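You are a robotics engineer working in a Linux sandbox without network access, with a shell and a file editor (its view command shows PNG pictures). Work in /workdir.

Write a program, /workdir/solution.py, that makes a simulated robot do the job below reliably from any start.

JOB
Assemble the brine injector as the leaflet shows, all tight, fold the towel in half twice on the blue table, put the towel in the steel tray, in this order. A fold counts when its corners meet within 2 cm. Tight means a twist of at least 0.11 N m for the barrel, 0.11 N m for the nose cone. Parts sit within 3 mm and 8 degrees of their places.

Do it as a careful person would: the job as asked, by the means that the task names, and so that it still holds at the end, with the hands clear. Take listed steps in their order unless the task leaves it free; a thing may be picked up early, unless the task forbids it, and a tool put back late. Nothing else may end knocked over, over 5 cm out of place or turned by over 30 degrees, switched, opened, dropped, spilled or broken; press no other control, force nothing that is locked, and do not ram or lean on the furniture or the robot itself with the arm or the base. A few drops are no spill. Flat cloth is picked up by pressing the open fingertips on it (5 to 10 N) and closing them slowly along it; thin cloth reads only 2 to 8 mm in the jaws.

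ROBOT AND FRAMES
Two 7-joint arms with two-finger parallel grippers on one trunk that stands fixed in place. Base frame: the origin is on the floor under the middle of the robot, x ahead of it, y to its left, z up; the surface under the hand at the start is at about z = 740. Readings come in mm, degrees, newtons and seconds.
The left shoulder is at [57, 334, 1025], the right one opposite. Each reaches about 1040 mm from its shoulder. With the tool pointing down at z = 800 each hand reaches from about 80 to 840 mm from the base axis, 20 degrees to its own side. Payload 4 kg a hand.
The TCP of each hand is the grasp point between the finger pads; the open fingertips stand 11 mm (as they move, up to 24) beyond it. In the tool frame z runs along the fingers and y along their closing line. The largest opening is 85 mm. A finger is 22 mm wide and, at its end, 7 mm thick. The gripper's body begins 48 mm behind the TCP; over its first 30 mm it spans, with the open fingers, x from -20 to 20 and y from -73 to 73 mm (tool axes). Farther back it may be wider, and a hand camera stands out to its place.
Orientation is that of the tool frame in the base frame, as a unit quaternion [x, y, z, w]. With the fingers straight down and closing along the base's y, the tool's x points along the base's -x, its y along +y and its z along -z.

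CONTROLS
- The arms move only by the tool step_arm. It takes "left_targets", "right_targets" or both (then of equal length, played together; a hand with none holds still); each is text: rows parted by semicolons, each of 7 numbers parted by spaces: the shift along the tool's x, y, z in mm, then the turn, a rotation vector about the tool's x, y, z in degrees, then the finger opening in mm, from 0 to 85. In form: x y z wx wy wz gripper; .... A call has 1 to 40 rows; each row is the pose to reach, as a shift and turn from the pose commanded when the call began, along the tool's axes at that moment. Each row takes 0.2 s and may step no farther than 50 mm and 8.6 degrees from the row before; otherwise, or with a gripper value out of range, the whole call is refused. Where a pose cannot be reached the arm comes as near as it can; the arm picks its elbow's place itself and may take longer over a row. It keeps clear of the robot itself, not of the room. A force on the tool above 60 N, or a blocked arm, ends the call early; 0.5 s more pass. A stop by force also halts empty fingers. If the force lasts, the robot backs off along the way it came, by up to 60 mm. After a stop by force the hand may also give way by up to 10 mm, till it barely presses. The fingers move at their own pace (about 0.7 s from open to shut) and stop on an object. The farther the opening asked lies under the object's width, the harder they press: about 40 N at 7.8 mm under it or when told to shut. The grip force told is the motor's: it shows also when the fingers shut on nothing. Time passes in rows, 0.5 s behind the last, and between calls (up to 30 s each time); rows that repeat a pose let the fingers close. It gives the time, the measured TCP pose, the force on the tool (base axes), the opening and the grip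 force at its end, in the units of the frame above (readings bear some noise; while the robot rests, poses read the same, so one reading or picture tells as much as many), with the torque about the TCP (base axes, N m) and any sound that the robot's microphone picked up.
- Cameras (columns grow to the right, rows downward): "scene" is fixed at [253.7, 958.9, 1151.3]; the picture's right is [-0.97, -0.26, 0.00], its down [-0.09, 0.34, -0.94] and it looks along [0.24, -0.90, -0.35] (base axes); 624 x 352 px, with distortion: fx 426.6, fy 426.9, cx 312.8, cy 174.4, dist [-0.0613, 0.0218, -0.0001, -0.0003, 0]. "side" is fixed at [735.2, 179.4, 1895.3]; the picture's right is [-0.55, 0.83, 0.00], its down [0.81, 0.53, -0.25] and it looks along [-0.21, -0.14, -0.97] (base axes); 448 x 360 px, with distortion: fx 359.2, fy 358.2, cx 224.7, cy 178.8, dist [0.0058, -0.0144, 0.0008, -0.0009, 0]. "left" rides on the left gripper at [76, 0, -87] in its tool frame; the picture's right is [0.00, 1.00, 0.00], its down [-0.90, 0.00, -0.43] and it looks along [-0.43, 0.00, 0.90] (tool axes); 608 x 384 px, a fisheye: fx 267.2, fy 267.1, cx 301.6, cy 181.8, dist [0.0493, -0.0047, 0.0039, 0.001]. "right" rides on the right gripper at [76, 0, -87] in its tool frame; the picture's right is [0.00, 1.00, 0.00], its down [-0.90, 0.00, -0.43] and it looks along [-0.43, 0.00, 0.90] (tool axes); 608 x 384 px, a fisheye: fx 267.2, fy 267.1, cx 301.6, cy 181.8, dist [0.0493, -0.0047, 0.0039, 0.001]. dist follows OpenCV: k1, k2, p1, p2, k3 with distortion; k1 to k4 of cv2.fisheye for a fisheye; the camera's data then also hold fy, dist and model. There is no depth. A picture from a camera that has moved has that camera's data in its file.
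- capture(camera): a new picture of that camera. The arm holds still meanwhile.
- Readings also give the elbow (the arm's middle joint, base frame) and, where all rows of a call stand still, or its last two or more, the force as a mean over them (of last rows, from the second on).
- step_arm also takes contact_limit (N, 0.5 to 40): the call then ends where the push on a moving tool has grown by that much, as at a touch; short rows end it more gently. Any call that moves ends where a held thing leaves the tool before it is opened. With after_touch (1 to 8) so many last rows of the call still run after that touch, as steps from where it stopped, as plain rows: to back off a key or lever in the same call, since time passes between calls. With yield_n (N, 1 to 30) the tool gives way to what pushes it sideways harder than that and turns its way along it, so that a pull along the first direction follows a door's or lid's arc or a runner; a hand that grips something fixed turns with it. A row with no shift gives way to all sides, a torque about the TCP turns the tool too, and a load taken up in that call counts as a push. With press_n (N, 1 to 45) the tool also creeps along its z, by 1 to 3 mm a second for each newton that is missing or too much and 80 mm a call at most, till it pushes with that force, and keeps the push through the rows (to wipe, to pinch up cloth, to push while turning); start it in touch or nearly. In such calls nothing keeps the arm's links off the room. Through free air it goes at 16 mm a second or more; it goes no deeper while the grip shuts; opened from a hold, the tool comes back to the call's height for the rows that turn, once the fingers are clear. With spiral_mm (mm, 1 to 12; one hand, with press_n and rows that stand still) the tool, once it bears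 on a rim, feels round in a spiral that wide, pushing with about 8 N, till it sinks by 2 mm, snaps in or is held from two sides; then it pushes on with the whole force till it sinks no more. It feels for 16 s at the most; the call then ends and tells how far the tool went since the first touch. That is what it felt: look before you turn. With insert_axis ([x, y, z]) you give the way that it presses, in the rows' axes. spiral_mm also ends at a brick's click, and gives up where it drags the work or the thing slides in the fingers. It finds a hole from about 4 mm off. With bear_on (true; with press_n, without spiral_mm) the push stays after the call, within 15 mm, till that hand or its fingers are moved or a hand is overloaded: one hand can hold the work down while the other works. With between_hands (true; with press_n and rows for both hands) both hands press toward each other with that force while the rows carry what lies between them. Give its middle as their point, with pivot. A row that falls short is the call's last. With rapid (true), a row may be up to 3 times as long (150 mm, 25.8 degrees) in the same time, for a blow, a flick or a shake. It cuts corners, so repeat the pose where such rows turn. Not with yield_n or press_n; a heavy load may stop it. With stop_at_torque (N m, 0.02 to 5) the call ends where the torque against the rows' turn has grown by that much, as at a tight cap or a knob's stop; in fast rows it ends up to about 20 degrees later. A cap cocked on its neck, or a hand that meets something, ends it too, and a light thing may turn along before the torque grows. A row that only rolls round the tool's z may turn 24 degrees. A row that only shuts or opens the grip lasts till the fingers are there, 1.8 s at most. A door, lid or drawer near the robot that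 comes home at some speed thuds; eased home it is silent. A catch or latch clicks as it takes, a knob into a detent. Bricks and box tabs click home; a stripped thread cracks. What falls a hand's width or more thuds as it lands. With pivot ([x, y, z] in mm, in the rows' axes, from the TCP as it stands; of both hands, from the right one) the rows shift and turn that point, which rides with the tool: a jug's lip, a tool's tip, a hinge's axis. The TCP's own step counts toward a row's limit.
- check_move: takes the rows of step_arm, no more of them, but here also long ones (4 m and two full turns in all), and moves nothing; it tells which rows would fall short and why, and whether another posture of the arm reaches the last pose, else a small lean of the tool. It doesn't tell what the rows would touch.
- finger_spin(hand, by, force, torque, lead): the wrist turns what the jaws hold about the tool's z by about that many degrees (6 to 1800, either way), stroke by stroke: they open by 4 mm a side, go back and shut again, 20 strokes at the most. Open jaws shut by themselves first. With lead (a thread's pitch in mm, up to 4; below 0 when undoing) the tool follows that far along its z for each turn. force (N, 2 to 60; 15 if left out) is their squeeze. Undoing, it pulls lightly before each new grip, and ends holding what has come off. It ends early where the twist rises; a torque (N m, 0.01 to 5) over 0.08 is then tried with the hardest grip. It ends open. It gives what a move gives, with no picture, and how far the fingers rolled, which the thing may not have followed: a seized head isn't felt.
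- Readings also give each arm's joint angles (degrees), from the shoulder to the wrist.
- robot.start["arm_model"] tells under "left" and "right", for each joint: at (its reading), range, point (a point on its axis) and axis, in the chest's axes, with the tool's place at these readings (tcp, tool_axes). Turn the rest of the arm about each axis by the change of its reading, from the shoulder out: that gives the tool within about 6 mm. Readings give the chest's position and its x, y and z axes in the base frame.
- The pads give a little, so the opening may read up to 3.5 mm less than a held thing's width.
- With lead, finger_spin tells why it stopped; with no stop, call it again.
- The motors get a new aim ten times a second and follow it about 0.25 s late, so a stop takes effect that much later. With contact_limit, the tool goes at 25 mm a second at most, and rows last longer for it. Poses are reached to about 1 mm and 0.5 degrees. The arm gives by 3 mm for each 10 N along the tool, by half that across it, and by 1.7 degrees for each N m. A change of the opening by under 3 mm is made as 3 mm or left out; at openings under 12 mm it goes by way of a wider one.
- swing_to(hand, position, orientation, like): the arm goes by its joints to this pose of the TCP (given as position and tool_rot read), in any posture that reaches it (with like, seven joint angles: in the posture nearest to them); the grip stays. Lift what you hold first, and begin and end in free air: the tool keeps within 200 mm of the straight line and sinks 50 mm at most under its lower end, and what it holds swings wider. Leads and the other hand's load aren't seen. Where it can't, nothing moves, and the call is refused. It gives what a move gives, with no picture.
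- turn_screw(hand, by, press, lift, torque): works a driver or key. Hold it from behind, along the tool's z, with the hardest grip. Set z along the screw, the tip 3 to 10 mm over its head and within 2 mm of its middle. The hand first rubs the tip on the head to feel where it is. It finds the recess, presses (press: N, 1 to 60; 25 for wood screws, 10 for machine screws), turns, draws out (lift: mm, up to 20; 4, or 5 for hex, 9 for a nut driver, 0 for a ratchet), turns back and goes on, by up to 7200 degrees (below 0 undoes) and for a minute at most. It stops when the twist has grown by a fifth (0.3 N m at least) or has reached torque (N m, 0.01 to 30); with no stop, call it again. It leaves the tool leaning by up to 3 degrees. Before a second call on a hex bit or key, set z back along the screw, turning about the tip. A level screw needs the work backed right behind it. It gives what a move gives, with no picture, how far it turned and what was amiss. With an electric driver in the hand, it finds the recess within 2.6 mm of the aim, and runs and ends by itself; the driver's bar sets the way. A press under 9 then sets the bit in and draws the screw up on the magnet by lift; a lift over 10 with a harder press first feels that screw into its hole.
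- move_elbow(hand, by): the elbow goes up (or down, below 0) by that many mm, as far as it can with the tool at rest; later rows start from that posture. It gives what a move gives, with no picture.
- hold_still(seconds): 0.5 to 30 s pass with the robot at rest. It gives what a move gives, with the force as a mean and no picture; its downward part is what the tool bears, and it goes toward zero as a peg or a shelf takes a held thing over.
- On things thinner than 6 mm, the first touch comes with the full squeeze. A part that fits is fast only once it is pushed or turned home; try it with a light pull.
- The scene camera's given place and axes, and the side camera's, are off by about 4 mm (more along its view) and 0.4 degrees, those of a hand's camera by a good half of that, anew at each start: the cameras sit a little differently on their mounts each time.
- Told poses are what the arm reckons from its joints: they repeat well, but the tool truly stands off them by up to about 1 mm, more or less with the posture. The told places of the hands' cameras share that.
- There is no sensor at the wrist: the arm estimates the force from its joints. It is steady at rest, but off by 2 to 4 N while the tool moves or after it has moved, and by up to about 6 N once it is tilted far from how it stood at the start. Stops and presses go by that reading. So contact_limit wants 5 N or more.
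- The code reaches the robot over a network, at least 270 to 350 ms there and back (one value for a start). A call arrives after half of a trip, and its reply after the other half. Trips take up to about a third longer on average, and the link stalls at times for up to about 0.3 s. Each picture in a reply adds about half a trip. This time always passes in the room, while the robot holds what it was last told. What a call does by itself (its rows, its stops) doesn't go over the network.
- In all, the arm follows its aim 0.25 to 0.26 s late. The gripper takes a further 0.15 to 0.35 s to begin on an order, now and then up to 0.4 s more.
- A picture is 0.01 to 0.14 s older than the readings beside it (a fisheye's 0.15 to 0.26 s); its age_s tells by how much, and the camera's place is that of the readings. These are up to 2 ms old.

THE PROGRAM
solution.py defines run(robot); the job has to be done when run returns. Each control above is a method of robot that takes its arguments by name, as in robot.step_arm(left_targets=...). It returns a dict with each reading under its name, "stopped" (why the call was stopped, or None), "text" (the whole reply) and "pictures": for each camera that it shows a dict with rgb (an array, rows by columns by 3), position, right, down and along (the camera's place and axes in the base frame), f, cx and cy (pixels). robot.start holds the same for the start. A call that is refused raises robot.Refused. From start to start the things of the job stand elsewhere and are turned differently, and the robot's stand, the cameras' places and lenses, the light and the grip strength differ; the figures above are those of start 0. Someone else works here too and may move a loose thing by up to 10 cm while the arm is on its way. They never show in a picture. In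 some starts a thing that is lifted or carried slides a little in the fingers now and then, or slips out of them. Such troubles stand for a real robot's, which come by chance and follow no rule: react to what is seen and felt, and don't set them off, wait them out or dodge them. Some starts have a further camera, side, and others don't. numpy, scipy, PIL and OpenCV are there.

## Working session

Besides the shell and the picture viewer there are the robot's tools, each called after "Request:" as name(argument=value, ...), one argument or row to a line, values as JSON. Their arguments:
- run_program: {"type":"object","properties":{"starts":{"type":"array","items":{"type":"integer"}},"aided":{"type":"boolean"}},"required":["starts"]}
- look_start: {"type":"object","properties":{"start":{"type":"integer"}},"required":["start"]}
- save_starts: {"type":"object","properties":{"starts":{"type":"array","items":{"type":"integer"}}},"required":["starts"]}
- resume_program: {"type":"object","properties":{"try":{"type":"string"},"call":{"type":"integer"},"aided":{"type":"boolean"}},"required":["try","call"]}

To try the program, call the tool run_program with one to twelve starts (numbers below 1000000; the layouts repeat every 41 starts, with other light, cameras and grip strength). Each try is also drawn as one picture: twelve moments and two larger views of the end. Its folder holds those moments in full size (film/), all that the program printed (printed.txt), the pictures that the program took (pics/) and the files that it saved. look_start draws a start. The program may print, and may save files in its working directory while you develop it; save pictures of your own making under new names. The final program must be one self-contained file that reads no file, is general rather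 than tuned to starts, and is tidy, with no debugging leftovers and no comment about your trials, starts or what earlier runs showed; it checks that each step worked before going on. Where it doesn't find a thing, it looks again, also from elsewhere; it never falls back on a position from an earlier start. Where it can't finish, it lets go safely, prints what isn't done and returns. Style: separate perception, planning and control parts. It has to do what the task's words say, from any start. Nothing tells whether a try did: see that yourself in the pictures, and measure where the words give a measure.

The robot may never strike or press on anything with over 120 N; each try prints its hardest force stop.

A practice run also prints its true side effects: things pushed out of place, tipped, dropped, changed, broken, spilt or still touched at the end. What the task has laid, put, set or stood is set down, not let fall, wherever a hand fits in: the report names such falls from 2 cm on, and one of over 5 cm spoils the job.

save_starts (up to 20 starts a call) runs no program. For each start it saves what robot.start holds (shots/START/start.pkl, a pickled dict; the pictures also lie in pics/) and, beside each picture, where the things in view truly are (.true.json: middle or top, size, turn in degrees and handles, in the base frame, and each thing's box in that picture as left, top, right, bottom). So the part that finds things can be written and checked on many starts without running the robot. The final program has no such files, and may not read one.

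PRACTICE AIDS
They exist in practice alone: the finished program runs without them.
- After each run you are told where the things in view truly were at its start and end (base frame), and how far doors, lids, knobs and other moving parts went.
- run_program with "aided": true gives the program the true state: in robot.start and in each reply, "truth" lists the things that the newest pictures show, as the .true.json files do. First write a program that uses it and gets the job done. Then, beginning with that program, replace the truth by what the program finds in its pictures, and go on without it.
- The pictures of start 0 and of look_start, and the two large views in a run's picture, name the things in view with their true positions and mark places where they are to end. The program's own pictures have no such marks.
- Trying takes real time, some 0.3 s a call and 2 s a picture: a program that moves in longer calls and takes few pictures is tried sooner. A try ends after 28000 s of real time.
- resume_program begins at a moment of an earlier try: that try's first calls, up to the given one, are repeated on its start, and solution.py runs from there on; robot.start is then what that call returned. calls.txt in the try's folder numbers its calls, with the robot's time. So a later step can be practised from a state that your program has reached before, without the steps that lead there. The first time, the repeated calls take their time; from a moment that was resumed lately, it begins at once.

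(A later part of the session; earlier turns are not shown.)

```bash
cd /workdir && cat src/h_plan.py src/h_plan2.py
```

```text
# ---------------------------------------------------------------------------
# Planning: room for the arms
# ---------------------------------------------------------------------------

@functools.lru_cache(maxsize=64)
def hand_balls(opening):
    """The hand as rows of (x, y, z, radius) in the tool frame."""
    half, tip = opening / 2, fingertip(opening)
    knuckle = np.linspace((16, -80), (half + 8, tip - 42), 4)
    coupler = np.linspace((half + 25, tip - 47), (57 + opening / 10, -68 - opening / 5), 3)
    side = np.concatenate([
        lattice((-11, -5.5, 0, 5.5, 11), (half, half + 6.8), [tip], [0]),
        lattice((-7.8, -2.6, 2.6, 7.8), [half + 3.4], tip - vec(4, 10, 17, 25, 33), [3.4]),
        lattice((-4, 4), [half + 7], tip - vec(11.5, 19, 27, 35), [5.5]),
        lattice((-6, 6), half + vec(9, 16, 25), [tip - 43], [8]),
        [(x, y, z, 6) for x in (-13, 0, 13) for y, z in knuckle],
        [(x, y, z, 9) for x in (-5, 5) for y, z in coupler],
        [(0, 10, -64, 16), (0, 24, -82, 21), (52, 27, -155, 22)]])
    middle = [(0, 0, -64, 16), (0, 0, -126, 43), (0, 0, -165, 42), (0, 0, -205, 48), (0, 0, -255, 48),
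              (0, 0, -309, 52), (82, 0, -99, 26), (55, 0, -112, 18), (52, 0, -155, 22)]
    return np.concatenate([side, side * [1, -1, 1, 1], middle])


def placed(balls, p, R):
    """The balls at each of several poses."""
    centres = balls[:, :3] @ R.transpose(0, 2, 1) + p[:, None]
    return np.concatenate([centres, np.broadcast_to(balls[:, 3:], centres.shape[:2] + (1,))], -1)


def placed_at(balls, poses):
    return placed(balls, np.array([pose.p for pose in poses]), np.array([pose.R for pose in poses]))


def link_balls(skeleton):
    """Upper arm and forearm as balls, for rows of (shoulder, elbow, wrist)."""
    shares = np.linspace(0.2, 1, 6)[:, None]
    centres = np.concatenate([skeleton[:, [i]] + shares * (skeleton[:, [i + 1]] - skeleton[:, [i]]) for i in (0, 1)], 1)
    return np.concatenate([centres, np.full(centres.shape[:2] + (1,), 58.0)], -1)


def gaps(balls, bodies, limit=50.0):
    """Each ball's distance from the nearest of the bodies, up to a limit."""
    x, y, z, radii = np.ascontiguousarray(balls.reshape(-1, 4).T)
    result, reach = np.full(len(radii), float(limit)), radii + limit
    for body in bodies:
        corners = body.pose @ body.shape.vertices
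        near = np.flatnonzero(z - reach < corners[:, 2].max())
        for values, low, high in zip((x, y), corners.min(0), corners.max(0)):
            near = near[np.abs(values[near] - (low + high) / 2) < (high - low) / 2 + reach[near]]
        if len(near):
            distances = body.distance(np.stack([x[near], y[near], z[near]], -1)) - radii[near]
            result[near] = np.minimum(result[near], distances)
    return result.reshape(balls.shape[:-1])


class Arm:
    """One arm as last read. Its load is a body in the tool frame; its mount corrects the camera's told pose."""

    def __init__(self, start, name):
        self.name, self.kinematics = name, Kinematics(start, name)
        self.opening, self.load, self.mount = 85.0, None, Pose(np.zeros(3))
        self.bound_for = []
        self.read(start)

    def read(self, reply):
        self.pose = Pose(reply[self.name + "_position"], Rotation.from_quat(reply[self.name + "_tool_rot"]).as_matrix())
        self.joints = np.array(reply[self.name + "_joint angles"], float)
        self.force = np.array(reply[self.name + "_ft_force"], float)
        self.width = float(reply[self.name + "_gripper_width"])

    @contextlib.contextmanager
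    def imagined(self, pose, joints):
        """Let the arm count as standing elsewhere for a while."""
        real, self.pose, self.joints = (self.pose, self.joints), pose, joints
        try:
            yield
        finally:
            self.pose, self.joints = real

    def balls(self):
        """The hand and its load in the tool frame."""
        hand = hand_balls(self.width)
        if self.load is None:
            return hand
        points = self.load.pose @ self.load.shape.samples(14)
        return np.concatenate([hand, np.pad(points, ((0, 0), (0, 1)))])

    def bulk(self, poses, joints, opening):
        """The whole arm, coarsely, at each of these poses."""
        side = opening / 2
        hand = np.concatenate([hand_balls(opening)[-8:], lattice([0], (-1, 1), [0], [0]) * (side + 8) + (0, 0, 2, 22),
                               lattice([0], (-1, 1), (-70, -32), [30]) * (1, 28 + side / 3, 1, 1)])
        return np.concatenate([placed_at(hand, poses), link_balls(self.kinematics.forward(joints)[2])], 1)

    def claimed(self):
        """The room that the arm takes up where it is and where it is bound for."""
        return self.bulk(*zip((self.pose, self.joints), *self.bound_for), self.width).reshape(-1, 4)

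    def sweep(self, start, end, step):
        """Tool positions, tool orientations and skeletons on the way through the joints between two (pose, joints)."""
        shares = spaced(0, 1, step / max(np.abs(end[1] - start[1]).max(), 16))[:, None]
        p, R, skeleton = self.kinematics.forward(start[1] + shares * (end[1] - start[1]))
        errors = [rotvec(R[i].T @ stop[0].R) for i, stop in ((0, start), (-1, end))]
        return (p + (1 - shares) * (start[0].p - p[0]) + shares * (end[0].p - p[-1]),
                R @ from_rotvec((1 - shares) * errors[0] + shares * errors[1]), skeleton)


def apart(balls, others):
    """For each row of both, the least distance between two sets of balls."""
    distances = np.linalg.norm(balls[:, :, None, :3] - others[:, None, :, :3], axis=-1)
    return (distances - balls[:, :, None, 3] - others[:, None, :, 3]).min((1, 2))


class Planner:
    """Finds postures and ways for the arms among the things that are known."""

    MARGIN = 28.0

    def __init__(self, arms, things):
        self.arms, self.things = arms, things

    def obstacles(self, *ignoring):
        return [body for name, body in self.things.items() if name not in ("table top", *ignoring)]

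    def room(self, arm, balls, *ignoring):
        """For each placing of the balls, their least distance from the things and from the other arm."""
        coarse = balls[:, (balls[0, :, 3] > 15) | (np.arange(balls.shape[1]) % 9 == 0)]
        return np.min([gaps(balls, self.obstacles(*ignoring)).min(-1),
                       *(apart(coarse, other.claimed()[None]) for other in self.arms if other is not arm)], axis=0)

    def postures(self, arm, poses):
        """For each pose the best posture whose links stay clear, and its cost."""
        joints, cost = arm.kinematics.postures(poses)
        cost = cost + np.abs(joints - arm.joints).max(-1) / 200
        rows, order = np.arange(len(poses)), np.argsort(cost, axis=1)
        best, least = joints[rows, order[:, 0]], np.full(len(poses), np.inf)
        for rank in (0, 3, 6, 10, 15):
            pending = rows[np.isinf(least) & np.isfinite(cost[rows, order[:, rank]])]
            if len(pending):
                tried = joints[pending, order[pending, rank]]
                clear = self.room(arm, link_balls(arm.kinematics.forward(tried)[2])) > 15
                best[pending[clear]] = tried[clear]
                least[pending[clear]] = cost[pending[clear], order[pending[clear], rank]]
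        return best, least

    def posture(self, arm, poses):
        """Joint angles for each of these neighbouring poses, all in one posture with the links clear, and its cost."""
        joints, cost = arm.kinematics.postures(poses)
        cost = np.where(np.abs(np.diff(joints, axis=0)).max((0, 2)) < 60, cost.max(0), np.inf)
        for best in np.argsort(cost)[[0, 3, 6, 10, 15]]:
            if np.isfinite(cost[best]) and gaps(link_balls(arm.kinematics.forward(joints[:, best])[2]), self.obstacles()).min() > 15:
                return joints[:, best], float(cost[best])
        return None, np.inf

    def swing_is_clear(self, arm, start, end):
        """Whether the way through the joints between two (pose, joints) keeps the margin, bar at its ends."""
        p, R, skeleton = arm.sweep(start, end, 4)
        balls = np.concatenate([placed(arm.balls(), p, R), link_balls(skeleton)], 1)
        room = self.room(arm, balls)
        needed = np.full(len(room), self.MARGIN)
        for i in (0, -1):
            moved = np.linalg.norm(balls[:, :-12, :3] - balls[i, :-12, :3], axis=-1).max(1)
            needed = np.minimum(needed, room[i] - 2 + 0.15 * np.maximum(moved - 25, 0))
        return bool((room >= needed).all())

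    def ways_out(self, arm, pose, joints):
        """(length, pose, joints) of stops higher up that the arm can swing to from this pose."""
        inward = unit((arm.kinematics.shoulder - pose.p) * [1, 1, 0])
        shifts = [lift * way for lift in (50, 110, 180, 260) for way in (Z, Z + 0.6 * inward, Z - pose.R[:, 2] / 2)]
        shifts += [lift * (Z + 1.5 * inward) for lift in (60, 130)]
        poses = [pose.shifted(shift) for shift in shifts]
        options, cost = arm.kinematics.postures(poses)
        cost = cost + np.abs(options - joints).max(-1) / 8
        stops = [(norm(shift), high, q[c.argmin()]) for shift, high, q, c in zip(shifts, poses, options, cost)
                 if np.isfinite(c.min()) and np.abs(q[c.argmin()] - joints).max() < 60]
        return [(0.0, pose, joints)] + [s for s in stops if self.swing_is_clear(arm, (pose, joints), s[1:])]

    def route(self, arm, goal, posture):
        """Stops (pose, joints) that lead to the goal, or None."""
        start, end = (arm.pose, arm.joints), (goal, posture)
        if self.swing_is_clear(arm, start, end):
            return self.split(arm, start, end)
        pairs = itertools.product(self.ways_out(arm, *start), self.ways_out(arm, *end))
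        for up, over in sorted(pairs, key=lambda pair: sum(stop[0] + 40 * (stop[0] > 0) for stop in pair)):
            if self.swing_is_clear(arm, up[1:], over[1:]):
                return [up[1:]] * (up[0] > 0) + self.split(arm, up[1:], over[1:]) + [end] * (over[0] > 0)
        return None

    def split(self, arm, start, end):
        """Stops along a swing, so that no piece strays far from its straight line."""
        joints = np.linspace(start[1], end[1], 9)
        p, R, _ = arm.kinematics.forward(joints)
        stray = np.linalg.norm(p - np.linspace(p[0], p[-1], 9), axis=1).max()
        if stray < 150 and p[:, 2].min() > min(p[0, 2], p[-1, 2]) - 35:
            return [end]
        middle = (Pose(p[4], R[4]), joints[4])
        return self.split(arm, start, middle) + self.split(arm, middle, end)

    def rows_for(self, arm, stops):
        """The way through these stops as (pose, joints) a row apart, or None where elbow or wrist have to be led."""
        rows = []
        for start, end in itertools.pairwise([(arm.pose, arm.joints), *stops]):
            p, R, skeleton = arm.sweep(start, end, 2)
            if start[1][5] * end[1][5] < 200 or gaps(link_balls(skeleton[::3])[:, :-2], self.obstacles(), 60).min() < 60:
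                return None
            poses = [Pose(*pair) for pair in zip(p, R)]
            progress = np.cumsum([0] + [max(a.gap(b) / vec(47, 8.2)) + 1e-6 for a, b in itertools.pairwise(poses)])
            for place in np.interp(spaced(0, progress[-1], 1)[1:], progress, np.arange(len(poses))):
                i = min(int(place), len(poses) - 2)
                rows.append((poses[i].towards(poses[i + 1], place - i), start[1] + place / (len(poses) - 1) * (end[1] - start[1])))
        return rows

    def rows_for_both(self, goals):
        """Rows that take both arms to their (pose, joints) at the same time, or None."""
        tracks = {}
        for arm, goal in goals.items():
            stops = Planner([arm], self.things).route(arm, *goal)
            tracks[arm] = stops and self.rows_for(arm, stops)
        if not all(tracks.values()):
            return None
        for delays in ((0, 0), (0, 5), (5, 0), (0, 12), (12, 0)):
            rows = {arm: [(arm.pose, arm.joints)] * (1 + delay) + track for delay, (arm, track) in zip(delays, tracks.items())}
            rows = {arm: track + track[-1:] * (max(map(len, rows.values())) - len(track)) for arm, track in rows.items()}
            room = apart(*(arm.bulk(*zip(*track), arm.width) for arm, track in rows.items()))
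            if room.min() > min(self.MARGIN, room[0] - 3, room[-1] - 3):
                return {arm: track[1:] for arm, track in rows.items()}
        return None

    def best_of(self, arm, poses, costs=0.0, margin=15.0):
        """The cheapest of these poses that the arm can take, as (pose, joints), or None."""
        joints, cost = self.postures(arm, poses)
        cost = cost + costs
        usable = np.flatnonzero(np.isfinite(cost))
        if not len(usable):
            return None
        room = self.room(arm, placed_at(arm.balls(), [poses[i] for i in usable]))
        cost = np.where(room > margin, cost[usable] + np.maximum(1 - room / 40, 0), np.inf)
        best = usable[cost.argmin()]
        return (poses[best], joints[best]) if np.isfinite(cost.min()) else None


def viewpoint(target, distance, R, above=8.0):
    """The tool pose, turned as R, whose camera has the target so many degrees above the middle of its picture."""
    return Pose(target - distance * (R @ CAMERA.R @ turn(X, above) @ Z) - R @ CAMERA.p, R)


def unseen(points, pose, bodies):
    """The share of the points that these bodies hide from the camera of a hand at this pose."""
    return hidden(points, pose @ CAMERA.p, bodies).mean()


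def through(poses, counts):
    """Poses on the straight lines between these, so many on each."""
    return [a.towards(b, (i + 1) / count) for (a, b), count in zip(itertools.pairwise(poses), counts) for i in range(count)]


def paces(paths, step, turn_by):
    """How many steps each leg takes where several paths are run in the same time."""
    needs = [[max(a.gap(b) / vec(step, turn_by)) for a, b in itertools.pairwise(path)] for path in paths]
    return np.maximum(np.ceil(np.max(needs, axis=0)), 1).astype(int)


# ---------------------------------------------------------------------------
# Planning: how to hold a part
# ---------------------------------------------------------------------------

@dataclasses.dataclass(eq=False)
class Hold:
    tool: Pose  # in the part's frame
    width: float
    slant: tuple  # (azimuth, tilt) of the fingers against the part's axis
    backoff: float  # how far the open hand draws back till it is clear of the part
    cost: float


@dataclasses.dataclass
class Access:
    """The hand at a part, where it takes it up or lets it go."""

    hold: Hold
    part: Pose
    opening: float
    cost: float
    joints: np.ndarray = None  # rows: at the part, drawn back, lifted

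    @property
    def tool(self):
        return self.part @ self.hold.tool

    @property
    def back(self):
        return self.tool @ Pose(-self.hold.backoff * Z)


def shortfall(value, enough):
    """From 1 at nothing to 0 at enough."""
    return np.maximum(1 - value / enough, 0) ** 2


@functools.cache
def holds_of(part):
    """The ways in which the pads get a fair hold of a part."""
    holds = {}
    tilts = (0, 12, 24, 35, 45, 55, 70, 90, 110, 135)[:8 if part.either_way_up else 10]
    for grip in part.grips:
        tip, line = fingertip(grip.width), lattice([0], [grip.wing], spaced(grip.low, grip.high, 0.5))
        azimuths = (90, 270) if grip.wing else range(0, 360, 30) if part.wings else (0,)
        spots = lattice(np.linspace(grip.high, grip.low, 5), (0, -7, 7), (2, 3.5, 5, 8, 12, 18))
        for slant in itertools.product(azimuths, {sign * tilt for tilt in tilts for sign in (1, -1)}):
            R = down(*slant)
            for height, aside, depth in spots:
                tool = Pose(vec(0, grip.wing, height) - R @ vec(aside, 0, tip - depth), R)
                local = tool.inverse() @ line
                touched = local[(np.abs(local[:, 0]) < 10) & (local[:, 2] < tip - 1) & (local[:, 2] > tip - 35)]
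                key = (grip, slant, *np.rint(tool.p @ R / min(1.5, (grip.high - grip.low) / 7)))
                if len(touched) < 7 or key in holds:
                    continue
                x, _, z = touched.mean(0)
                cost = (3 * shortfall(len(touched) / 2, 12) + shortfall(len(touched) / 2, 26) + (x / 8) ** 2
                        + max(tip - z - 16, 0) / 4 + abs(slant[1]) / 40 + 4 * (grip is not part.grips[0]))
                backoff = np.clip(tip - (tool.inverse() @ part.shape.vertices)[:, 2].min() + 25, 45, 95)
                holds[key] = Hold(tool, grip.width, slant, backoff, cost)
        for key in [key for key in holds if key[0] is grip]:
            balls = placed_at(hand_balls(grip.width + 2), [holds[key].tool])[0]
            if (part.shape.distance(balls[:, :3]) - balls[:, 3] * np.where(balls[:, 3] > 5, 1.15, 1)).min() < 0.5:
                del holds[key]
    return list(holds.values())


def likenesses(part, pose, either_way=True):
    """The poses in which a part looks the same; the first has its y level."""
    if part.wings:
        return [pose @ Pose(np.zeros(3), turn(Z, spin)) for spin in (0, 180)]
    poses = [pose] + [pose @ Pose(part.shape.height * Z, turn(Y, 180))] * (part.either_way_up and either_way)
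    return [one @ Pose(np.zeros(3), turn(Z, bearing(one.R[2]) + spin)) for one in poses for spin in range(0, 360, 15)]


class Station:
    """One end of a transfer: the poses a part may have there, and how far it is lifted from them."""

    LEVELS = ("table", "board")

    def __init__(self, planner, arm, part, poses, lift, costs=0.0, ignoring=()):
        self.planner, self.arm, self.poses, self.lift = planner, arm, poses, lift
        self.ignoring, self.costs = (part.name, *ignoring), np.zeros(len(poses)) + costs
        self.p, self.R = np.array([pose.p for pose in poses]), np.array([pose.R for pose in poses])
        self.guesses = {}

    def guess(self, holds):
        """For each hold and pose a first guess of the cost, from the arm's reach and the table alone."""
        fresh = {hold.slant: hold for hold in sorted(holds, key=lambda hold: -hold.cost) if hold.slant not in self.guesses}
        for slant, hold in fresh.items():
            tools = [pose @ hold.tool for pose in self.poses]
            spans = np.array([norm(t.p - self.arm.kinematics.hand * t.R[:, 2] - self.arm.kinematics.shoulder) for t in tools])
            usable = np.flatnonzero((spans < 760) & (self.R[:, 2] @ hold.tool.R[:, 2] < 0.3))
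            cost = np.full(len(tools), np.inf)
            if len(usable):
                cost[usable] = np.minimum(self.arm.kinematics.postures([tools[i] for i in usable])[1].min(1), 8)
            self.guesses[slant] = cost + self.costs + self.skew(self.R @ hold.tool.R)
        lowest = [self.p[:, 2] + ((hold.tool @ hand_balls(hold.width)[:, :3]) @ self.R[:, 2].T - hand_balls(hold.width)[:, 3:]).min(0)
                  for hold in holds]
        return np.where(np.array(lowest) > TABLE_Z + 1, [self.guesses[hold.slant] for hold in holds], np.inf)

    @staticmethod
    def skew(R):
        """What it costs that the fingers don't close on a level line."""
        return (R[:, 2, 1] / 0.25) ** 2

    def crowding(self, hold, opening, p, R, shifts):
        """What it costs that the hand comes near things, at these poses and shifted from them."""
        balls = hand_balls(opening) + np.outer(hand_balls(opening)[:, 3] > 20, (0, 0, 0, 7))
        balls = np.concatenate([placed(balls, p + shift, R) for shift in shifts], 1)
        levels = gaps(balls, [self.planner.things[name] for name in self.LEVELS if name in self.planner.things], 6).min(1)
        others = gaps(balls, self.planner.obstacles(*self.LEVELS, *self.ignoring), 8).min(1)
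        return np.where((levels > 1) & (others > 1.2), 2 * shortfall(levels, 6) + 4 * shortfall(others, 8), np.inf)

    def best(self, hold, guesses):
        """The cheapest access with this hold, or None."""
        rows = np.flatnonzero(np.isfinite(guesses))
        p, R = self.p[rows] + self.R[rows] @ hold.tool.p, self.R[rows] @ hold.tool.R
        cost = self.crowding(hold, hold.width, p, R, [rise * Z for rise in (0, min(15, self.lift), self.lift / 2, self.lift)])
        rows, p, R, cost = (values[np.isfinite(cost)] for values in (rows, p, R, cost))
        if not len(rows):
            return None
        back = [-way * R[:, :, 2] for way in (0, 10, 22, hold.backoff)]
        openings = np.minimum(hold.width + vec(13, 6), 85)
        spread = np.array([self.crowding(hold, opening, p, R, back) + extra for opening, extra in zip(openings, (0, 1.5))])
        cost = cost + spread.min(0) + self.skew(R)
        for i in np.argsort(cost + guesses[rows])[:4]:
            access = Access(hold, self.poses[rows[i]], openings[spread[:, i].argmin()], cost[i] + self.costs[rows[i]])
            if np.isfinite(cost[i]):
                access.joints, strain = self.planner.posture(self.arm, [access.tool, access.back, access.tool.shifted(self.lift * Z)])
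                if np.isfinite(strain):
                    return dataclasses.replace(access, cost=access.cost + strain)
        return None


def plan_transfer(holds, stations):
    """The cheapest accesses to the stations that share one hold, or None."""
    guesses = [station.guess(holds) for station in stations]
    bounds = np.array([hold.cost for hold in holds]) + sum(guess.min(1) for guess in guesses)
    best, least, patience = None, np.inf, 40
    for i in np.argsort(bounds):
        patience -= best is not None
        if bounds[i] >= least - 0.2 or not patience:
            break
        accesses = []
        for station, guess in zip(stations, guesses):
            if None not in accesses:
                accesses.append(station.best(holds[i], guess[i]))
        cost = np.inf if None in accesses else holds[i].cost + sum(access.cost for access in accesses)
        if cost < least:
            best, least = accesses, cost
    return best, least


def pick_station(planner, arm, part, pose):
    poses = likenesses(part, pose)
    return Station(planner, arm, part, poses, lift=40)


def seat_pose(part, stand, height):
    return stand.pose @ Pose(vec(part.place, 0, height))


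def matched(part, old, new):
    """Of the poses in which the part looks as at the new one, that nearest to the old."""
    if part.wings:
        return min(likenesses(part, new), key=lambda pose: old.gap(pose)[1])
    axis = new.R[:, 2] * (np.sign(new.R[:, 2] @ old.R[:, 2]) if part.either_way_up else 1)
    R = align(old.R[:, 2], axis) @ old.R
    return Pose(new @ part.shape.middle - R @ part.shape.middle, R)


def seat_station(planner, arm, part):
    pose = seat_pose(part, planner.things["stand"], part.seat + part.slide)
    return Station(planner, arm, part, likenesses(part, pose, False), lift=part.entry - part.seat - part.slide + 35)
```

```bash
cd /workdir && cat src/h_plan3.py src/i_control.py exp/dbg.py exp/e6.py
```

```text
# ---------------------------------------------------------------------------
# Planning: how to handle the towel
# ---------------------------------------------------------------------------

@dataclasses.dataclass
class Nip:
    """Where the fingertips hold the cloth. They close along the outward direction; the hand leans that way."""

    point: np.ndarray
    outward: np.ndarray
    lean: float = 0.0

    def tool(self, side, pitch):
        R = turn(np.cross(Z, self.outward), self.lean) @ down(bearing(self.outward) + 90 * side, pitch)
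        return Pose(self.point - fingertip(0) * R[:, 2] + 11 * abs(math.sin(math.radians(pitch))) * Z, R)


def abreast(middle, outward, span, lean=0.0, count=2):
    """Nips side by side, from the right to the left of the outward direction."""
    return [Nip(middle + k * span * np.cross(Z, outward), outward, lean) for k in ((-0.5, 0.5) if count == 2 else (0,))]


@dataclasses.dataclass
class Course:
    """One hand's share in handling the cloth: a pose above the first nip, one for each stage, and one drawn back."""

    arm: Arm
    poses: list
    joints: np.ndarray
    cost: float
    bulk: np.ndarray


def courses_for(planner, arm, nips, opening, counts):
    """The ways in which one arm can pinch the cloth at the first of these nips and take it through the others."""
    courses = []
    for side, pitch in itertools.product((1, -1), (0, 14, -14, 26)):
        poses = [nip.tool(side, pitch) for nip in nips]
        poses = [poses[0].shifted(70 * Z), *poses, poses[-1] @ Pose(-55 * Z)]
        way = [poses[0], *through(poses, counts)]
        joints, strain = planner.posture(arm, way)
        if joints is None:
            continue
        balls = [placed_at(hand_balls(width), part) for width, part in ((opening, way[:counts[0] + 1]), (20, way[counts[0]:]))]
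        room = min(gaps(b, planner.obstacles("table", "towel"), 25).min() for b in balls)
        if room > 5:
            cost = strain + abs(pitch) / 14 + 4 * shortfall(room, 25) + np.abs(joints[0] - arm.joints).max() / 150
            courses.append(Course(arm, poses, joints[0], cost, arm.bulk(way, joints, 20)))
    return courses


def plan_handling(planner, options, opening):
    """The cheapest courses, one for each nip, among options of (stages, cost), and that option; a stage is a list of nips."""
    best, least = (None, None), np.inf
    for option in sorted(options, key=lambda option: option[1]):
        stages, cost = option
        if cost >= least - 1:
            break
        hands = list(zip(*stages))
        counts = [2, *paces([[nip.tool(1, 0) for nip in nips] for nips in hands], 60, 20), 1]
        for arms in itertools.permutations(planner.arms, len(hands)):
            for courses in itertools.product(*(courses_for(planner, *pair, opening, counts) for pair in zip(arms, hands))):
                total = cost + sum(course.cost for course in courses)
                if total < least and len(courses) == 2:
                    room = apart(courses[0].bulk, courses[1].bulk).min()
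                    total += 4 * shortfall(room, 45) if room > 12 else np.inf
                if total < least:
                    best, least = (courses, option), total
    return best


class Floor:
    """How unwelcome the towel is at each spot of the table's front part."""

    STEP = 6.0

    def __init__(self, things):
        self.table, self.stand = things["table top"].pose, things["stand"].pose.p
        self.spots = np.stack(np.meshgrid(*(np.arange(*ends, self.STEP) for ends in ((-480, 300), (-600, 500))), [0], indexing="ij"), -1)[:, :, 0]
        self.cost = 0.7 * shortfall(np.maximum(self.spots[..., 0] + 375, 0), 50)
        for name, weight, margin in (("stand", 6, 45), ("leaflet", 2, 40), ("tray", 1, 20), ("board", 1, 20)):
            if name in things:
                corners = self.table.inverse() @ (things[name].pose @ things[name].shape.vertices) - self.spots[0, 0]
                free = cv2.fillConvexPoly(np.ones(self.cost.shape, np.uint8), cv2.convexHull(np.int32(corners[:, 1::-1] / self.STEP)), 0)
                self.cost += weight * shortfall(self.STEP * cv2.distanceTransform(free, cv2.DIST_L2, 5), margin)
        self.home = np.zeros(3)
        self.home = self.place(X, 340, 340, 0)[0]

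    def place(self, way, length, width, pull=1.0):
        """The middle of the best place for a rectangle that runs this way, and its cost."""
        offsets = lattice(*[np.arange(-42, 43) * self.STEP] * 2, [0]) @ self.table.R.T
        inside = (np.abs(offsets @ way) < length / 2) & (np.abs(offsets @ np.cross(Z, way)) < width / 2)
        cost = cv2.filter2D(self.cost, -1, np.float64(inside.reshape(85, 85)), borderType=cv2.BORDER_REPLICATE) * self.STEP ** 2 / 2500
        cost += pull * (np.linalg.norm(self.table @ self.spots - self.home, axis=-1) / 100) ** 2
        cost[(self.spots[..., 0] > -80) | (np.abs(self.spots[..., 1]) > 200)] = np.inf
        best = np.unravel_index(cost.argmin(), cost.shape)
        return self.table @ self.spots[best], float(cost[best])


def hem_nip(outline, index, inset):
    """The nip so far inside a point of the outline."""
    _, along = outline.side(outline.stretch(index, 1, -15, 15))
    outward = np.cross(along, Z)
    return Nip(vec(*outline.points[index, :2], TABLE_Z) - inset * outward, outward)


def corner_nip(corner, hem, inset, aside):
    """The nip so far inside one of a corner's hems (0 or 1) and so far from the other."""
    outward = np.cross(corner.sides[hem], Z) * (1, -1)[hem]
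    return Nip(vec(*corner.point[:2], TABLE_Z) + aside * corner.sides[hem] + inset * corner.sides[1 - hem], outward)


def hang_and_draw(nips, span, drop, way, end, lean, last_lean, slip=45.0):
    """The stages of lifting the cloth by these nips till it hangs free (by drop), then drawing it out this way to the end."""
    outward = unit(sum(nip.outward for nip in nips) if len(nips) == 1 else np.cross(nips[1].point - nips[0].point, Z))
    middle, top = np.mean([nip.point for nip in nips], axis=0), end - (drop + slip) * way + (drop + 12) * Z
    halfway = turn(Z, wrap(bearing(way) - bearing(outward)) / 2) @ outward
    return [nips, [Nip(nip.point + 45 * Z, nip.outward) for nip in nips],
            abreast((middle + top) / 2 + 0.4 * drop * Z, halfway, span, 0, len(nips)),
            abreast(top, way, span, lean, len(nips)), abreast(top + slip * way - 20 * Z, way, span, lean, len(nips)),
            abreast(end + 10 * Z, way, span, last_lean, len(nips))]


def layings(floor, nips, span, drop, width, last_lean=0.0, cost=0.0):
    """Options for laying the cloth out anew on the table."""
    options = []
    for way in map(heading, range(0, 360, 30)):
        middle, crowding = floor.place(way, drop + 75, width)
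        for lean in (0, 30, 55)[:2 + (drop > 300)]:
            stages = hang_and_draw(nips, span, drop, way, middle + way * (drop / 2 + 8), lean, last_lean)
            track = np.array([[nip.point for nip in stage] for stage in stages])
            track = np.linspace(track[:-1], track[1:], 5)
            swing = angle_between(stages[2][0].outward, way) * 2
            nearness = shortfall(np.linalg.norm((track - floor.stand)[..., :2], axis=-1).min() - 60, 80)
            options.append((stages, cost + crowding + swing / 60 + lean / 60 + 10 * nearness))
    return options


def both_ways(nips):
    """The same nips as seen from either side."""
    return nips, [Nip(nip.point, -nip.outward) for nip in nips[::-1]]


# ---------------------------------------------------------------------------
# Control: moves and pictures
# ---------------------------------------------------------------------------

class Trouble(Exception):
    """A step did not go as planned."""


class Rig:
    """The robot, with its two arms and what is known of the things round it."""

    def __init__(self, robot):
        self.robot, self.reply = robot, robot.start
        self.left, self.right = self.arms = Arm(robot.start, "left"), Arm(robot.start, "right")
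        self.things = {"table": TABLE}
        self.planner = Planner(self.arms, self.things)
        self.table_colours = {}

    def call(self, control, **arguments):
        try:
            self.reply = getattr(self.robot, control)(**arguments)
        except self.robot.Refused as refusal:
            raise Trouble(f"{control} was refused: {refusal}") from None
        for arm in self.arms:
            arm.read(self.reply)
        return self.reply["stopped"]

    def view(self, arm, picture):
        view = View(picture, self.table_colours.get(arm.name))
        self.table_colours.setdefault(arm.name, view.table_colour)
        view.pose = view.pose @ arm.mount
        view.hiding = [Body(hand_shape(a.width), a.pose) for a in self.arms]
        return view

    def look(self, arm):
        return self.view(arm, self.robot.capture(camera=arm.name)["pictures"][arm.name])

    @staticmethod
    def rows(arm, track):
        steps = [(arm.pose.inverse() @ pose, opening) for pose, opening in track]
        return "; ".join(" ".join(f"{value:.2f}" for value in (*step.p, *rotvec(step.R), opening)) for step, opening in steps)

    def play(self, tracks, **options):
        """Run rows of (pose, opening), given for each arm that moves. Returns why they were stopped, or None."""
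        for first in range(0, len(next(iter(tracks.values()))), 40):
            targets = {}
            for arm, track in tracks.items():
                targets[arm.name + "_targets"] = self.rows(arm, track[first:first + 40])
                arm.opening = track[first:first + 40][-1][1]
            stopped = self.call("step_arm", **targets, **options)
            if stopped:
                return stopped
        return None

    def in_reach(self, tracks):
        targets = {arm.name + "_targets": self.rows(arm, track[::-math.ceil(len(track) / 40)][::-1]) for arm, track in tracks.items()}
        try:
            text = self.robot.check_move(**targets)["text"]
        except self.robot.Refused:
            return False
        return "every row is in reach" in text and "fall short" not in text

    def glide(self, ways, openings):
        """Run each arm through its rows of (pose, joints), if they are in reach; tells whether it was done."""
        tracks = {arm: [(pose, openings.get(arm, arm.opening)) for pose, _ in way + way[-1:]] for arm, way in ways.items()}
        if not self.in_reach(tracks):
            return False
        stopped = self.play(tracks)
        if stopped:
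            raise Trouble(f"an arm was stopped on its way: {stopped}")
        return all(max(arm.pose.gap(way[-1][0])) < 5 for arm, way in ways.items())

    def follow(self, paths, step=35.0, rest=1, **options):
        """Move each arm on straight lines through the poses of its path, all in the same time."""
        paths = {arm: [arm.pose, *path] for arm, path in paths.items()}
        counts = paces(paths.values(), step, 7.5)
        return self.play({arm: [(pose, arm.opening) for pose in through(path, counts) + path[-1:] * rest]
                          for arm, path in paths.items()}, **options)

    def line(self, arm, *path, **options):
        return self.follow({arm: path}, **options)

    def shift(self, arm, shift, **options):
        return self.line(arm, arm.pose.shifted(shift), **options)

    def feel(self, arm, goal, step=1.5, limit=6.0):
        """Move slowly towards the goal; tells whether something was touched on the way."""
        return bool(self.line(arm, goal, step=step, rest=0, contact_limit=limit))

    def set_opening(self, arm, opening, pace=85.0):
        count = max(1, math.ceil(abs(opening - arm.opening) / pace))
        self.play({arm: [(arm.pose, value) for value in np.linspace(arm.opening, opening, count + 1)[1:]]})

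    def travel(self, arm, goal, posture=None, opening=None):
        """Go through free air to a pose, round whatever is known to stand in the way."""
        if posture is None:
            joints, cost = self.planner.postures(arm, [goal])
            if np.isinf(cost[0]):
                raise Trouble(f"the {arm.name} arm does not reach {goal.p.round()}")
            posture = joints[0]
        stops = self.planner.route(arm, goal, posture)
        if stops is None:
            raise Trouble(f"the {arm.name} arm has no clear way to {goal.p.round()}")
        rows, opening, before = self.planner.rows_for(arm, stops), arm.opening if opening is None else opening, arm.pose
        if rows and self.glide({arm: rows}, {arm: opening}):
            return
        for pose, joints in stops if arm.pose is before else self.planner.route(arm, goal, posture) or stops[-1:]:
            if max(arm.pose.gap(pose)) > 0.3 and self.call(
                    "swing_to", hand=arm.name, position=pose.p.tolist(), like=joints.tolist(),
                    orientation=Rotation.from_matrix(pose.R).as_quat().tolist()):
                raise Trouble(f"the {arm.name} arm was stopped on its way: {self.reply['stopped']}")
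        if abs(opening - arm.opening) > 2:
            self.set_opening(arm, opening)

    def travel_both(self, goals, openings):
        """Take both arms to their (pose, joints): at once where they can, else in an order that leaves each a way."""
        rows = self.planner.rows_for_both(goals)
        if rows and self.glide(rows, openings):
            return
        for first, second in itertools.permutations(self.arms):
            if self.planner.route(first, *goals[first]):
                with first.imagined(*goals[first]):
                    possible = self.planner.route(second, *goals[second])
                if possible:
                    for arm in (first, second):
                        self.travel(arm, *goals[arm], openings.get(arm))
                    return
        raise Trouble("the arms are in each other's way")

    def travel_to_best(self, arm, poses, costs=0.0, margin=15.0, opening=None):
        """Go to the cheapest of these poses that there is a way to."""
        costs = np.zeros(len(poses)) + costs
        for _ in range(4):
            best = self.planner.best_of(arm, poses, costs, margin)
            if best is None:
                break
            if self.planner.route(arm, *best):
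                return self.travel(arm, *best, opening)
            costs[[max(best[0].gap(pose)) < 35 for pose in poses]] = np.inf
        raise Trouble(f"the {arm.name} arm has no way to {poses[0].p.round()}")


# ---- practice only ----
import pickle, time, traceback
np.set_printoptions(precision=1, suppress=True, linewidth=170)
LOG = open('log.txt', 'w')
TRUTH = {}
COUNT = [0]
TAG = ['']
PART = {p.name: p for p in PARTS}
def log(*a): print(*a, file=LOG, flush=True)
def take_truth(r):
    for t in r.get('truth') or []:
        TRUTH[{'steel tray': 'tray'}.get(t['name'], t['name'])] = t
class Spy:
    def __init__(self, robot):
        self.robot, self.start, self.Refused = robot, robot.start, robot.Refused
        self.last = robot.start; self.n = 0; self.rig = None
        take_truth(robot.start)
        pickle.dump(robot.start, open('start.pkl', 'wb'))
    def __getattr__(self, name):
        def call(**kw):
            t0 = self.last.get('t', 0)
            try:
                r = getattr(self.robot, name)(**kw)
            except self.robot.Refused as e:
                log('REFUSED', name, {k: v for k, v in kw.items() if 'targets' not in k}, e); raise
            self.n += 1
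            take_truth(r)
            if name == 'capture' and kw['camera'] == 'scene': pass
            elif name == 'capture':
                COUNT[0] += 1
                state = {k: v for k, v in self.last.items() if k not in ('pictures', 'text', 'truth', 'arm_model')}
                extra = {}
                if self.rig:
                    extra = dict(things={k: (b.pose.p, b.pose.R) for k, b in self.rig.things.items()},
                                 mounts={a.name: (a.mount.p, a.mount.R) for a in self.rig.arms},
                                 loads={a.name: a.load and (a.load.pose.p, a.load.pose.R) for a in self.rig.arms},
                                 table=dict(self.rig.table_colours))
                f = 'v%03d_%s_%s.pkl' % (COUNT[0], kw['camera'], TAG[0].replace(' ', '-'))
                pickle.dump({'pic': r['pictures'][kw['camera']], 'state': state, 'truth': r.get('truth'), **extra}, open(f, 'wb'))
                log('  #%d %s' % (self.n, f))
            elif name == 'check_move':
                if 'every row is in reach' not in r['text']: log('  #%d check' % self.n, r['text'][:300])
            elif 'left_position' in r:
                dq = max(np.abs(np.array(r[h + '_joint angles']) - self.last[h + '_joint angles']).max() for h in ('left', 'right'))
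                self.last = r
                hands = [h for h in ('left', 'right') if kw.get('hand') == h or h + '_targets' in kw] or ['left']
                text = [l for l in r['text'].split('\n') if l and not l.startswith(('t:', 'left_', 'right_', 'chest', 'truth')) and 'joints allow a turn' not in l]
                opts = {k: v for k, v in kw.items() if 'targets' not in k and k not in ('hand', 'position', 'orientation', 'like')}
                log('  #%d %s t=%.1f' % (self.n, name, r['t']), *['%s %s F%s w%.1f' % (h[0], np.array(r[h + '_position']), np.array(r[h + '_ft_force']), r[h + '_gripper_width']) for h in hands],
                    opts or '', 'rows %d' % (1 + [v for k, v in kw.items() if 'targets' in k][0].count(';')) if name == 'step_arm' else '', 'q%d' % dq, ' '.join(text)[:400], ('dq %.0f' % np.abs(np.array(r[kw['hand'] + '_joint angles']) - kw['like']).max()) if 'like' in kw else '')
            return r
        return call
def true_body(name):
    t = TRUTH[name]; shape = PART[name].shape
    yaw = t['yaw'] + (90 if name in ('plunger', 'winged cap') else 0)
    R = turn(Z, yaw) @ turn(Y, t['tilt'])
    p = resting(PART[name], t['centre'], R, max(740, t['foot_top_z'][0])); q = Pose(np.array(t['centre']) - R @ shape.middle, R)
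    return PART[name].at(p if abs(p.p[2] - q.p[2]) < 1.1 else q)
def opening_scene(robot):
    robot = Spy(robot); rig = robot.rig = Rig(robot); L, R = rig.arms
    V = [rig.view(a, robot.start['pictures'][a.name]) for a in rig.arms]
    table, _ = locate_table(V)
    rig.things['lid'] = Body(Shape(Box((0, -600, 0), (340, 500, 265))), table)
    TAG[0] = 'over'
    for i, (arm, y) in enumerate(((L, 330), (R, -170))):
        poses = [Pose(vec(table.p[0] + dx, table.p[1] + y, 1065), down(yaw, pitch)) for dx in (-30, -80, -130, -200) for yaw in (160, 180, 200) for pitch in (-20, -30)]
        rig.travel_to_best(arm, poses, np.arange(len(poses)) / 12)
        V.append(rig.look(arm))
        arm.mount = camera_mount(V[i::2], arm.width)
        for v in V[i::2]: v.pose = v.pose @ arm.mount
    del rig.things['lid']
    rig.things.update({n: b for n, (b, sc) in find_furniture(V).items()})
    rig.things['injector'] = Body(Shape(Lathe((22, 70), (22, 240)), Box((-8, -40, 70), (8, 40, 85)), Lathe((8, 12), (8, 52), at=(-52, 0))), rig.things['stand'].pose)
    return robot, rig
def tw(): 
    t = TRUTH['towel']; return 'own %s open %s top %s' % ((np.array(t['own_corners']) - [0, 0, 740]).astype(int).tolist(), t['lies_open'], t['top_z'] - 740), {k: v for k, v in t.items() if k not in ('name', 'centre', 'corners', 'own_corners', 'lies_open', 'top_z', 'box')}
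def aside(rig, arm, place):
    s = arm.kinematics.outward
    rig.travel_to_best(arm, [Pose(vec(max(place[0] + dx, 330), place[1] + s * dy, z), down(yaw)) for dx in (-80,) for dy in (330,) for z in (1030,) for yaw in range(0, 360, 15)], opening=60)
def look_down(rig, place, tag):
    L, R = rig.arms; TAG[0] = tag
    try: aside(rig, L, place)
    except Trouble: aside(rig, R, place); aside(rig, L, place)
    C = [(yaw, pitch) for yaw in range(0, 360, 15) for pitch in (-10, 0, 10)]
    rig.travel_to_best(R, [viewpoint(place, 420, down(yaw, pitch), 13) for yaw, pitch in C], np.array([abs(p + 10) / 10 + abs(wrap(y, 90)) / 45 for y, p in C]), opening=85)
    view = rig.look(R); o = Outline(view, rig.things, place)
    own = np.array(TRUTH['towel']['own_corners'])
    log('LOOK', tag, 'area %.2f' % (o.area / 9e4), [(c.point[:2].round().tolist(), round(c.score, 2), int(np.linalg.norm(own - c.point, axis=1).min())) for c in o.corners], *tw())
    return o, own
def handle(rig, options, opening, release=30, tag='', scene_at=3):
    t0 = time.time(); courses, option = plan_handling(rig.planner, options, opening)
    if courses is None: raise Trouble('no handling')
    log('PLAN', tag, '%.1fs' % (time.time() - t0), 'optcost %.1f' % option[1], [(c.arm.name, round(c.cost, 1), c.poses[1].p, c.poses[1].R[:, 0].round(2), c.poses[1].R[:, 2].round(2), c.poses[-1].p) for c in courses])
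    arms = [c.arm for c in courses]
    for arm in rig.arms:
        if arm not in arms: aside(rig, arm, PLACE[0])
    for c in sorted(courses, key=lambda c: c.arm is rig.left): rig.travel(c.arm, c.poses[0], c.joints, opening)
    TAG[0] = tag + ' pre'
    for arm in arms: rig.look(arm)
    rig.follow({c.arm: [c.poses[1].shifted(10 * Z)] for c in courses}, step=15, rest=0)
    rig.play({c.arm: [(c.poses[1].shifted(10 * Z), w) for w in [opening] * 8 + list(np.linspace(opening, 0, 8)[1:]) + [0]] for c in courses}, press_n=7)
    rig.follow({c.arm: c.poses[2:3] for c in courses}, step=12)
    log('WIDTHS', tag, [a.width for a in arms])
    TAG[0] = tag + ' held'
    for arm in arms: rig.look(arm)
    if min(a.width for a in arms) > 0.6:
        rig.follow({c.arm: c.poses[3:2 + scene_at] for c in courses}, step=25)
        TAG[0] = tag + ' mid'; rig.look(arms[0]); log('MID', *tw()); rig.robot.capture(camera='scene')
        rig.follow({c.arm: c.poses[2 + scene_at:-1] for c in courses}, step=20)
        TAG[0] = tag + ' end'
        for arm in arms: rig.look(arm)
        log('END', [a.width for a in arms], *tw())
    else: rig.follow({c.arm: [c.poses[1].shifted(12 * Z)] for c in courses}, step=20)
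    rig.play({a: [(a.pose, w) for w in (release / 2, release)] for a in arms})
    rig.follow({a: [a.pose @ Pose(-55 * Z)] for a in arms}, step=12)
PLACE = [None]
VARIANTS = {0: (40, 28), 1: (30, 20), 2: (40, 12), 3: (40, 28), 5: (40, 28), 7: (40, 12), 10: (30, 8), 12: (50, 30)}
def run(robot):
    robot, rig = opening_scene(robot); th = rig.things
    try:
        s = min(STARTS, key=lambda k: norm(np.array(STARTS[k]) - TRUTH['towel']['centre'][:2]))
        opening, inset = VARIANTS[s]; side = 22; log('START', s, opening, inset)
        place = PLACE[0] = free_square(th); log('place', place)
        corners = None
        for attempt in range(5):
            o, own = look_down(rig, place if attempt else vec(*TRUTH['towel']['centre'][:2], 740), 'spread%d' % attempt)
            o.corners = [c for c in o.corners if np.linalg.norm(own - c.point, axis=1).min() < 18]
            if len(o.corners) == 4 and o.area > 0.93 * 9e4: corners = sorted(o.corners, key=lambda c: c.index); break
            runs = [(len(idx) * o.STEP + 100 * (other is not None), c, way, idx, other) for c in o.corners for way in (1, -1) for idx, other in [o.hem_from(c, way)]]
            log('runs', [int(r[0]) for r in runs]); options = []
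            longest = max([r[0] for r in runs], default=0)
            for length, c, way, idx, other in runs:
                if length < max(115, longest - 40): continue
                first = corner_nip(c, int(way < 0), inset, side)
                if other: second, span = corner_nip(other, int(way > 0), inset, side), 296 - 2 * side
                else: second, span = hem_nip(o, idx[-14], inset), 0.96 * (length - 20 - side)
                options += [(st, cost + (longest - length) / 20) for st, cost in spreading([first, second][::way], span, math.hypot(290 - inset, max(0, 260 - span)), place, th)]
            if not options:
                if o.corners:
                    c = o.corners[0]; out = -unit(c.sides.sum(0)); p = c.point
                else:
                    m = np.array(TRUTH['towel']['centre']); p = max((k for k in own if k[2] < 752), key=lambda k: norm(k - m)); out = unit((p - m) * [1, 1, 0]); log('TRUTH CORNER')
                options = spreading([Nip(vec(*p[:2], 740) - (inset + 10) * out, out)], 0, 385, place, th)
            handle(rig, options, opening, 40, 'spread%d' % attempt)
        if corners is None: raise Trouble('not flat')
        for fold in (1, 2):
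            land = inset + opening / 2; options = []
            for i in range(4):
                a, b, c, d = (corners[(i + k) % 4] for k in range(4))
                if norm(a.point - d.point) < 250: continue
                for sd in (22, 45)[:3 - fold]:
                    nips = [corner_nip(a, 0, inset, sd), corner_nip(b, 1, inset, sd)]
                    targets = [corner_nip(d, 1, land, sd).point, corner_nip(c, 0, land, sd).point]
                    for lean in (40, 20, 0): options.append((folding(nips, targets, lean, 12 + 4 * fold), (sd - 22) / 5 + (40 - lean) / 5 + (2 + 2 * unit(d.point - a.point)[0]) * (fold == 1)))
            handle(rig, options, opening, 30, 'fold%d' % fold)
            o, own = look_down(rig, place, 'folded%d' % fold)
            rect = cv2.boxPoints(cv2.minAreaRect(np.float32(o.points[:, :2]))); rect = np.pad(rect, ((0, 0), (0, 1)), constant_values=740)
            if np.cross(rect[1] - rect[0], rect[2] - rect[1])[2] < 0: rect = rect[::-1]
            corners = [Corner(rect[i], np.array([unit(rect[(i + 1) % 4] - rect[i]), unit(rect[i - 1] - rect[i])]), i, 1) for i in range(4)]
            log('RECT', rect[:, :2].round().tolist())
    except Exception:
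        log('FAIL', traceback.format_exc())
import os
STARTS = {0: [558.0, -160.0], 1: [441.0, -77.0], 2: [525.0, -96.0], 3: [508.0, -124.0], 5: [469.0, -171.0], 7: [587.0, 17.0], 10: [586.0, -155.0], 12: [354.0, -110.0]}
```

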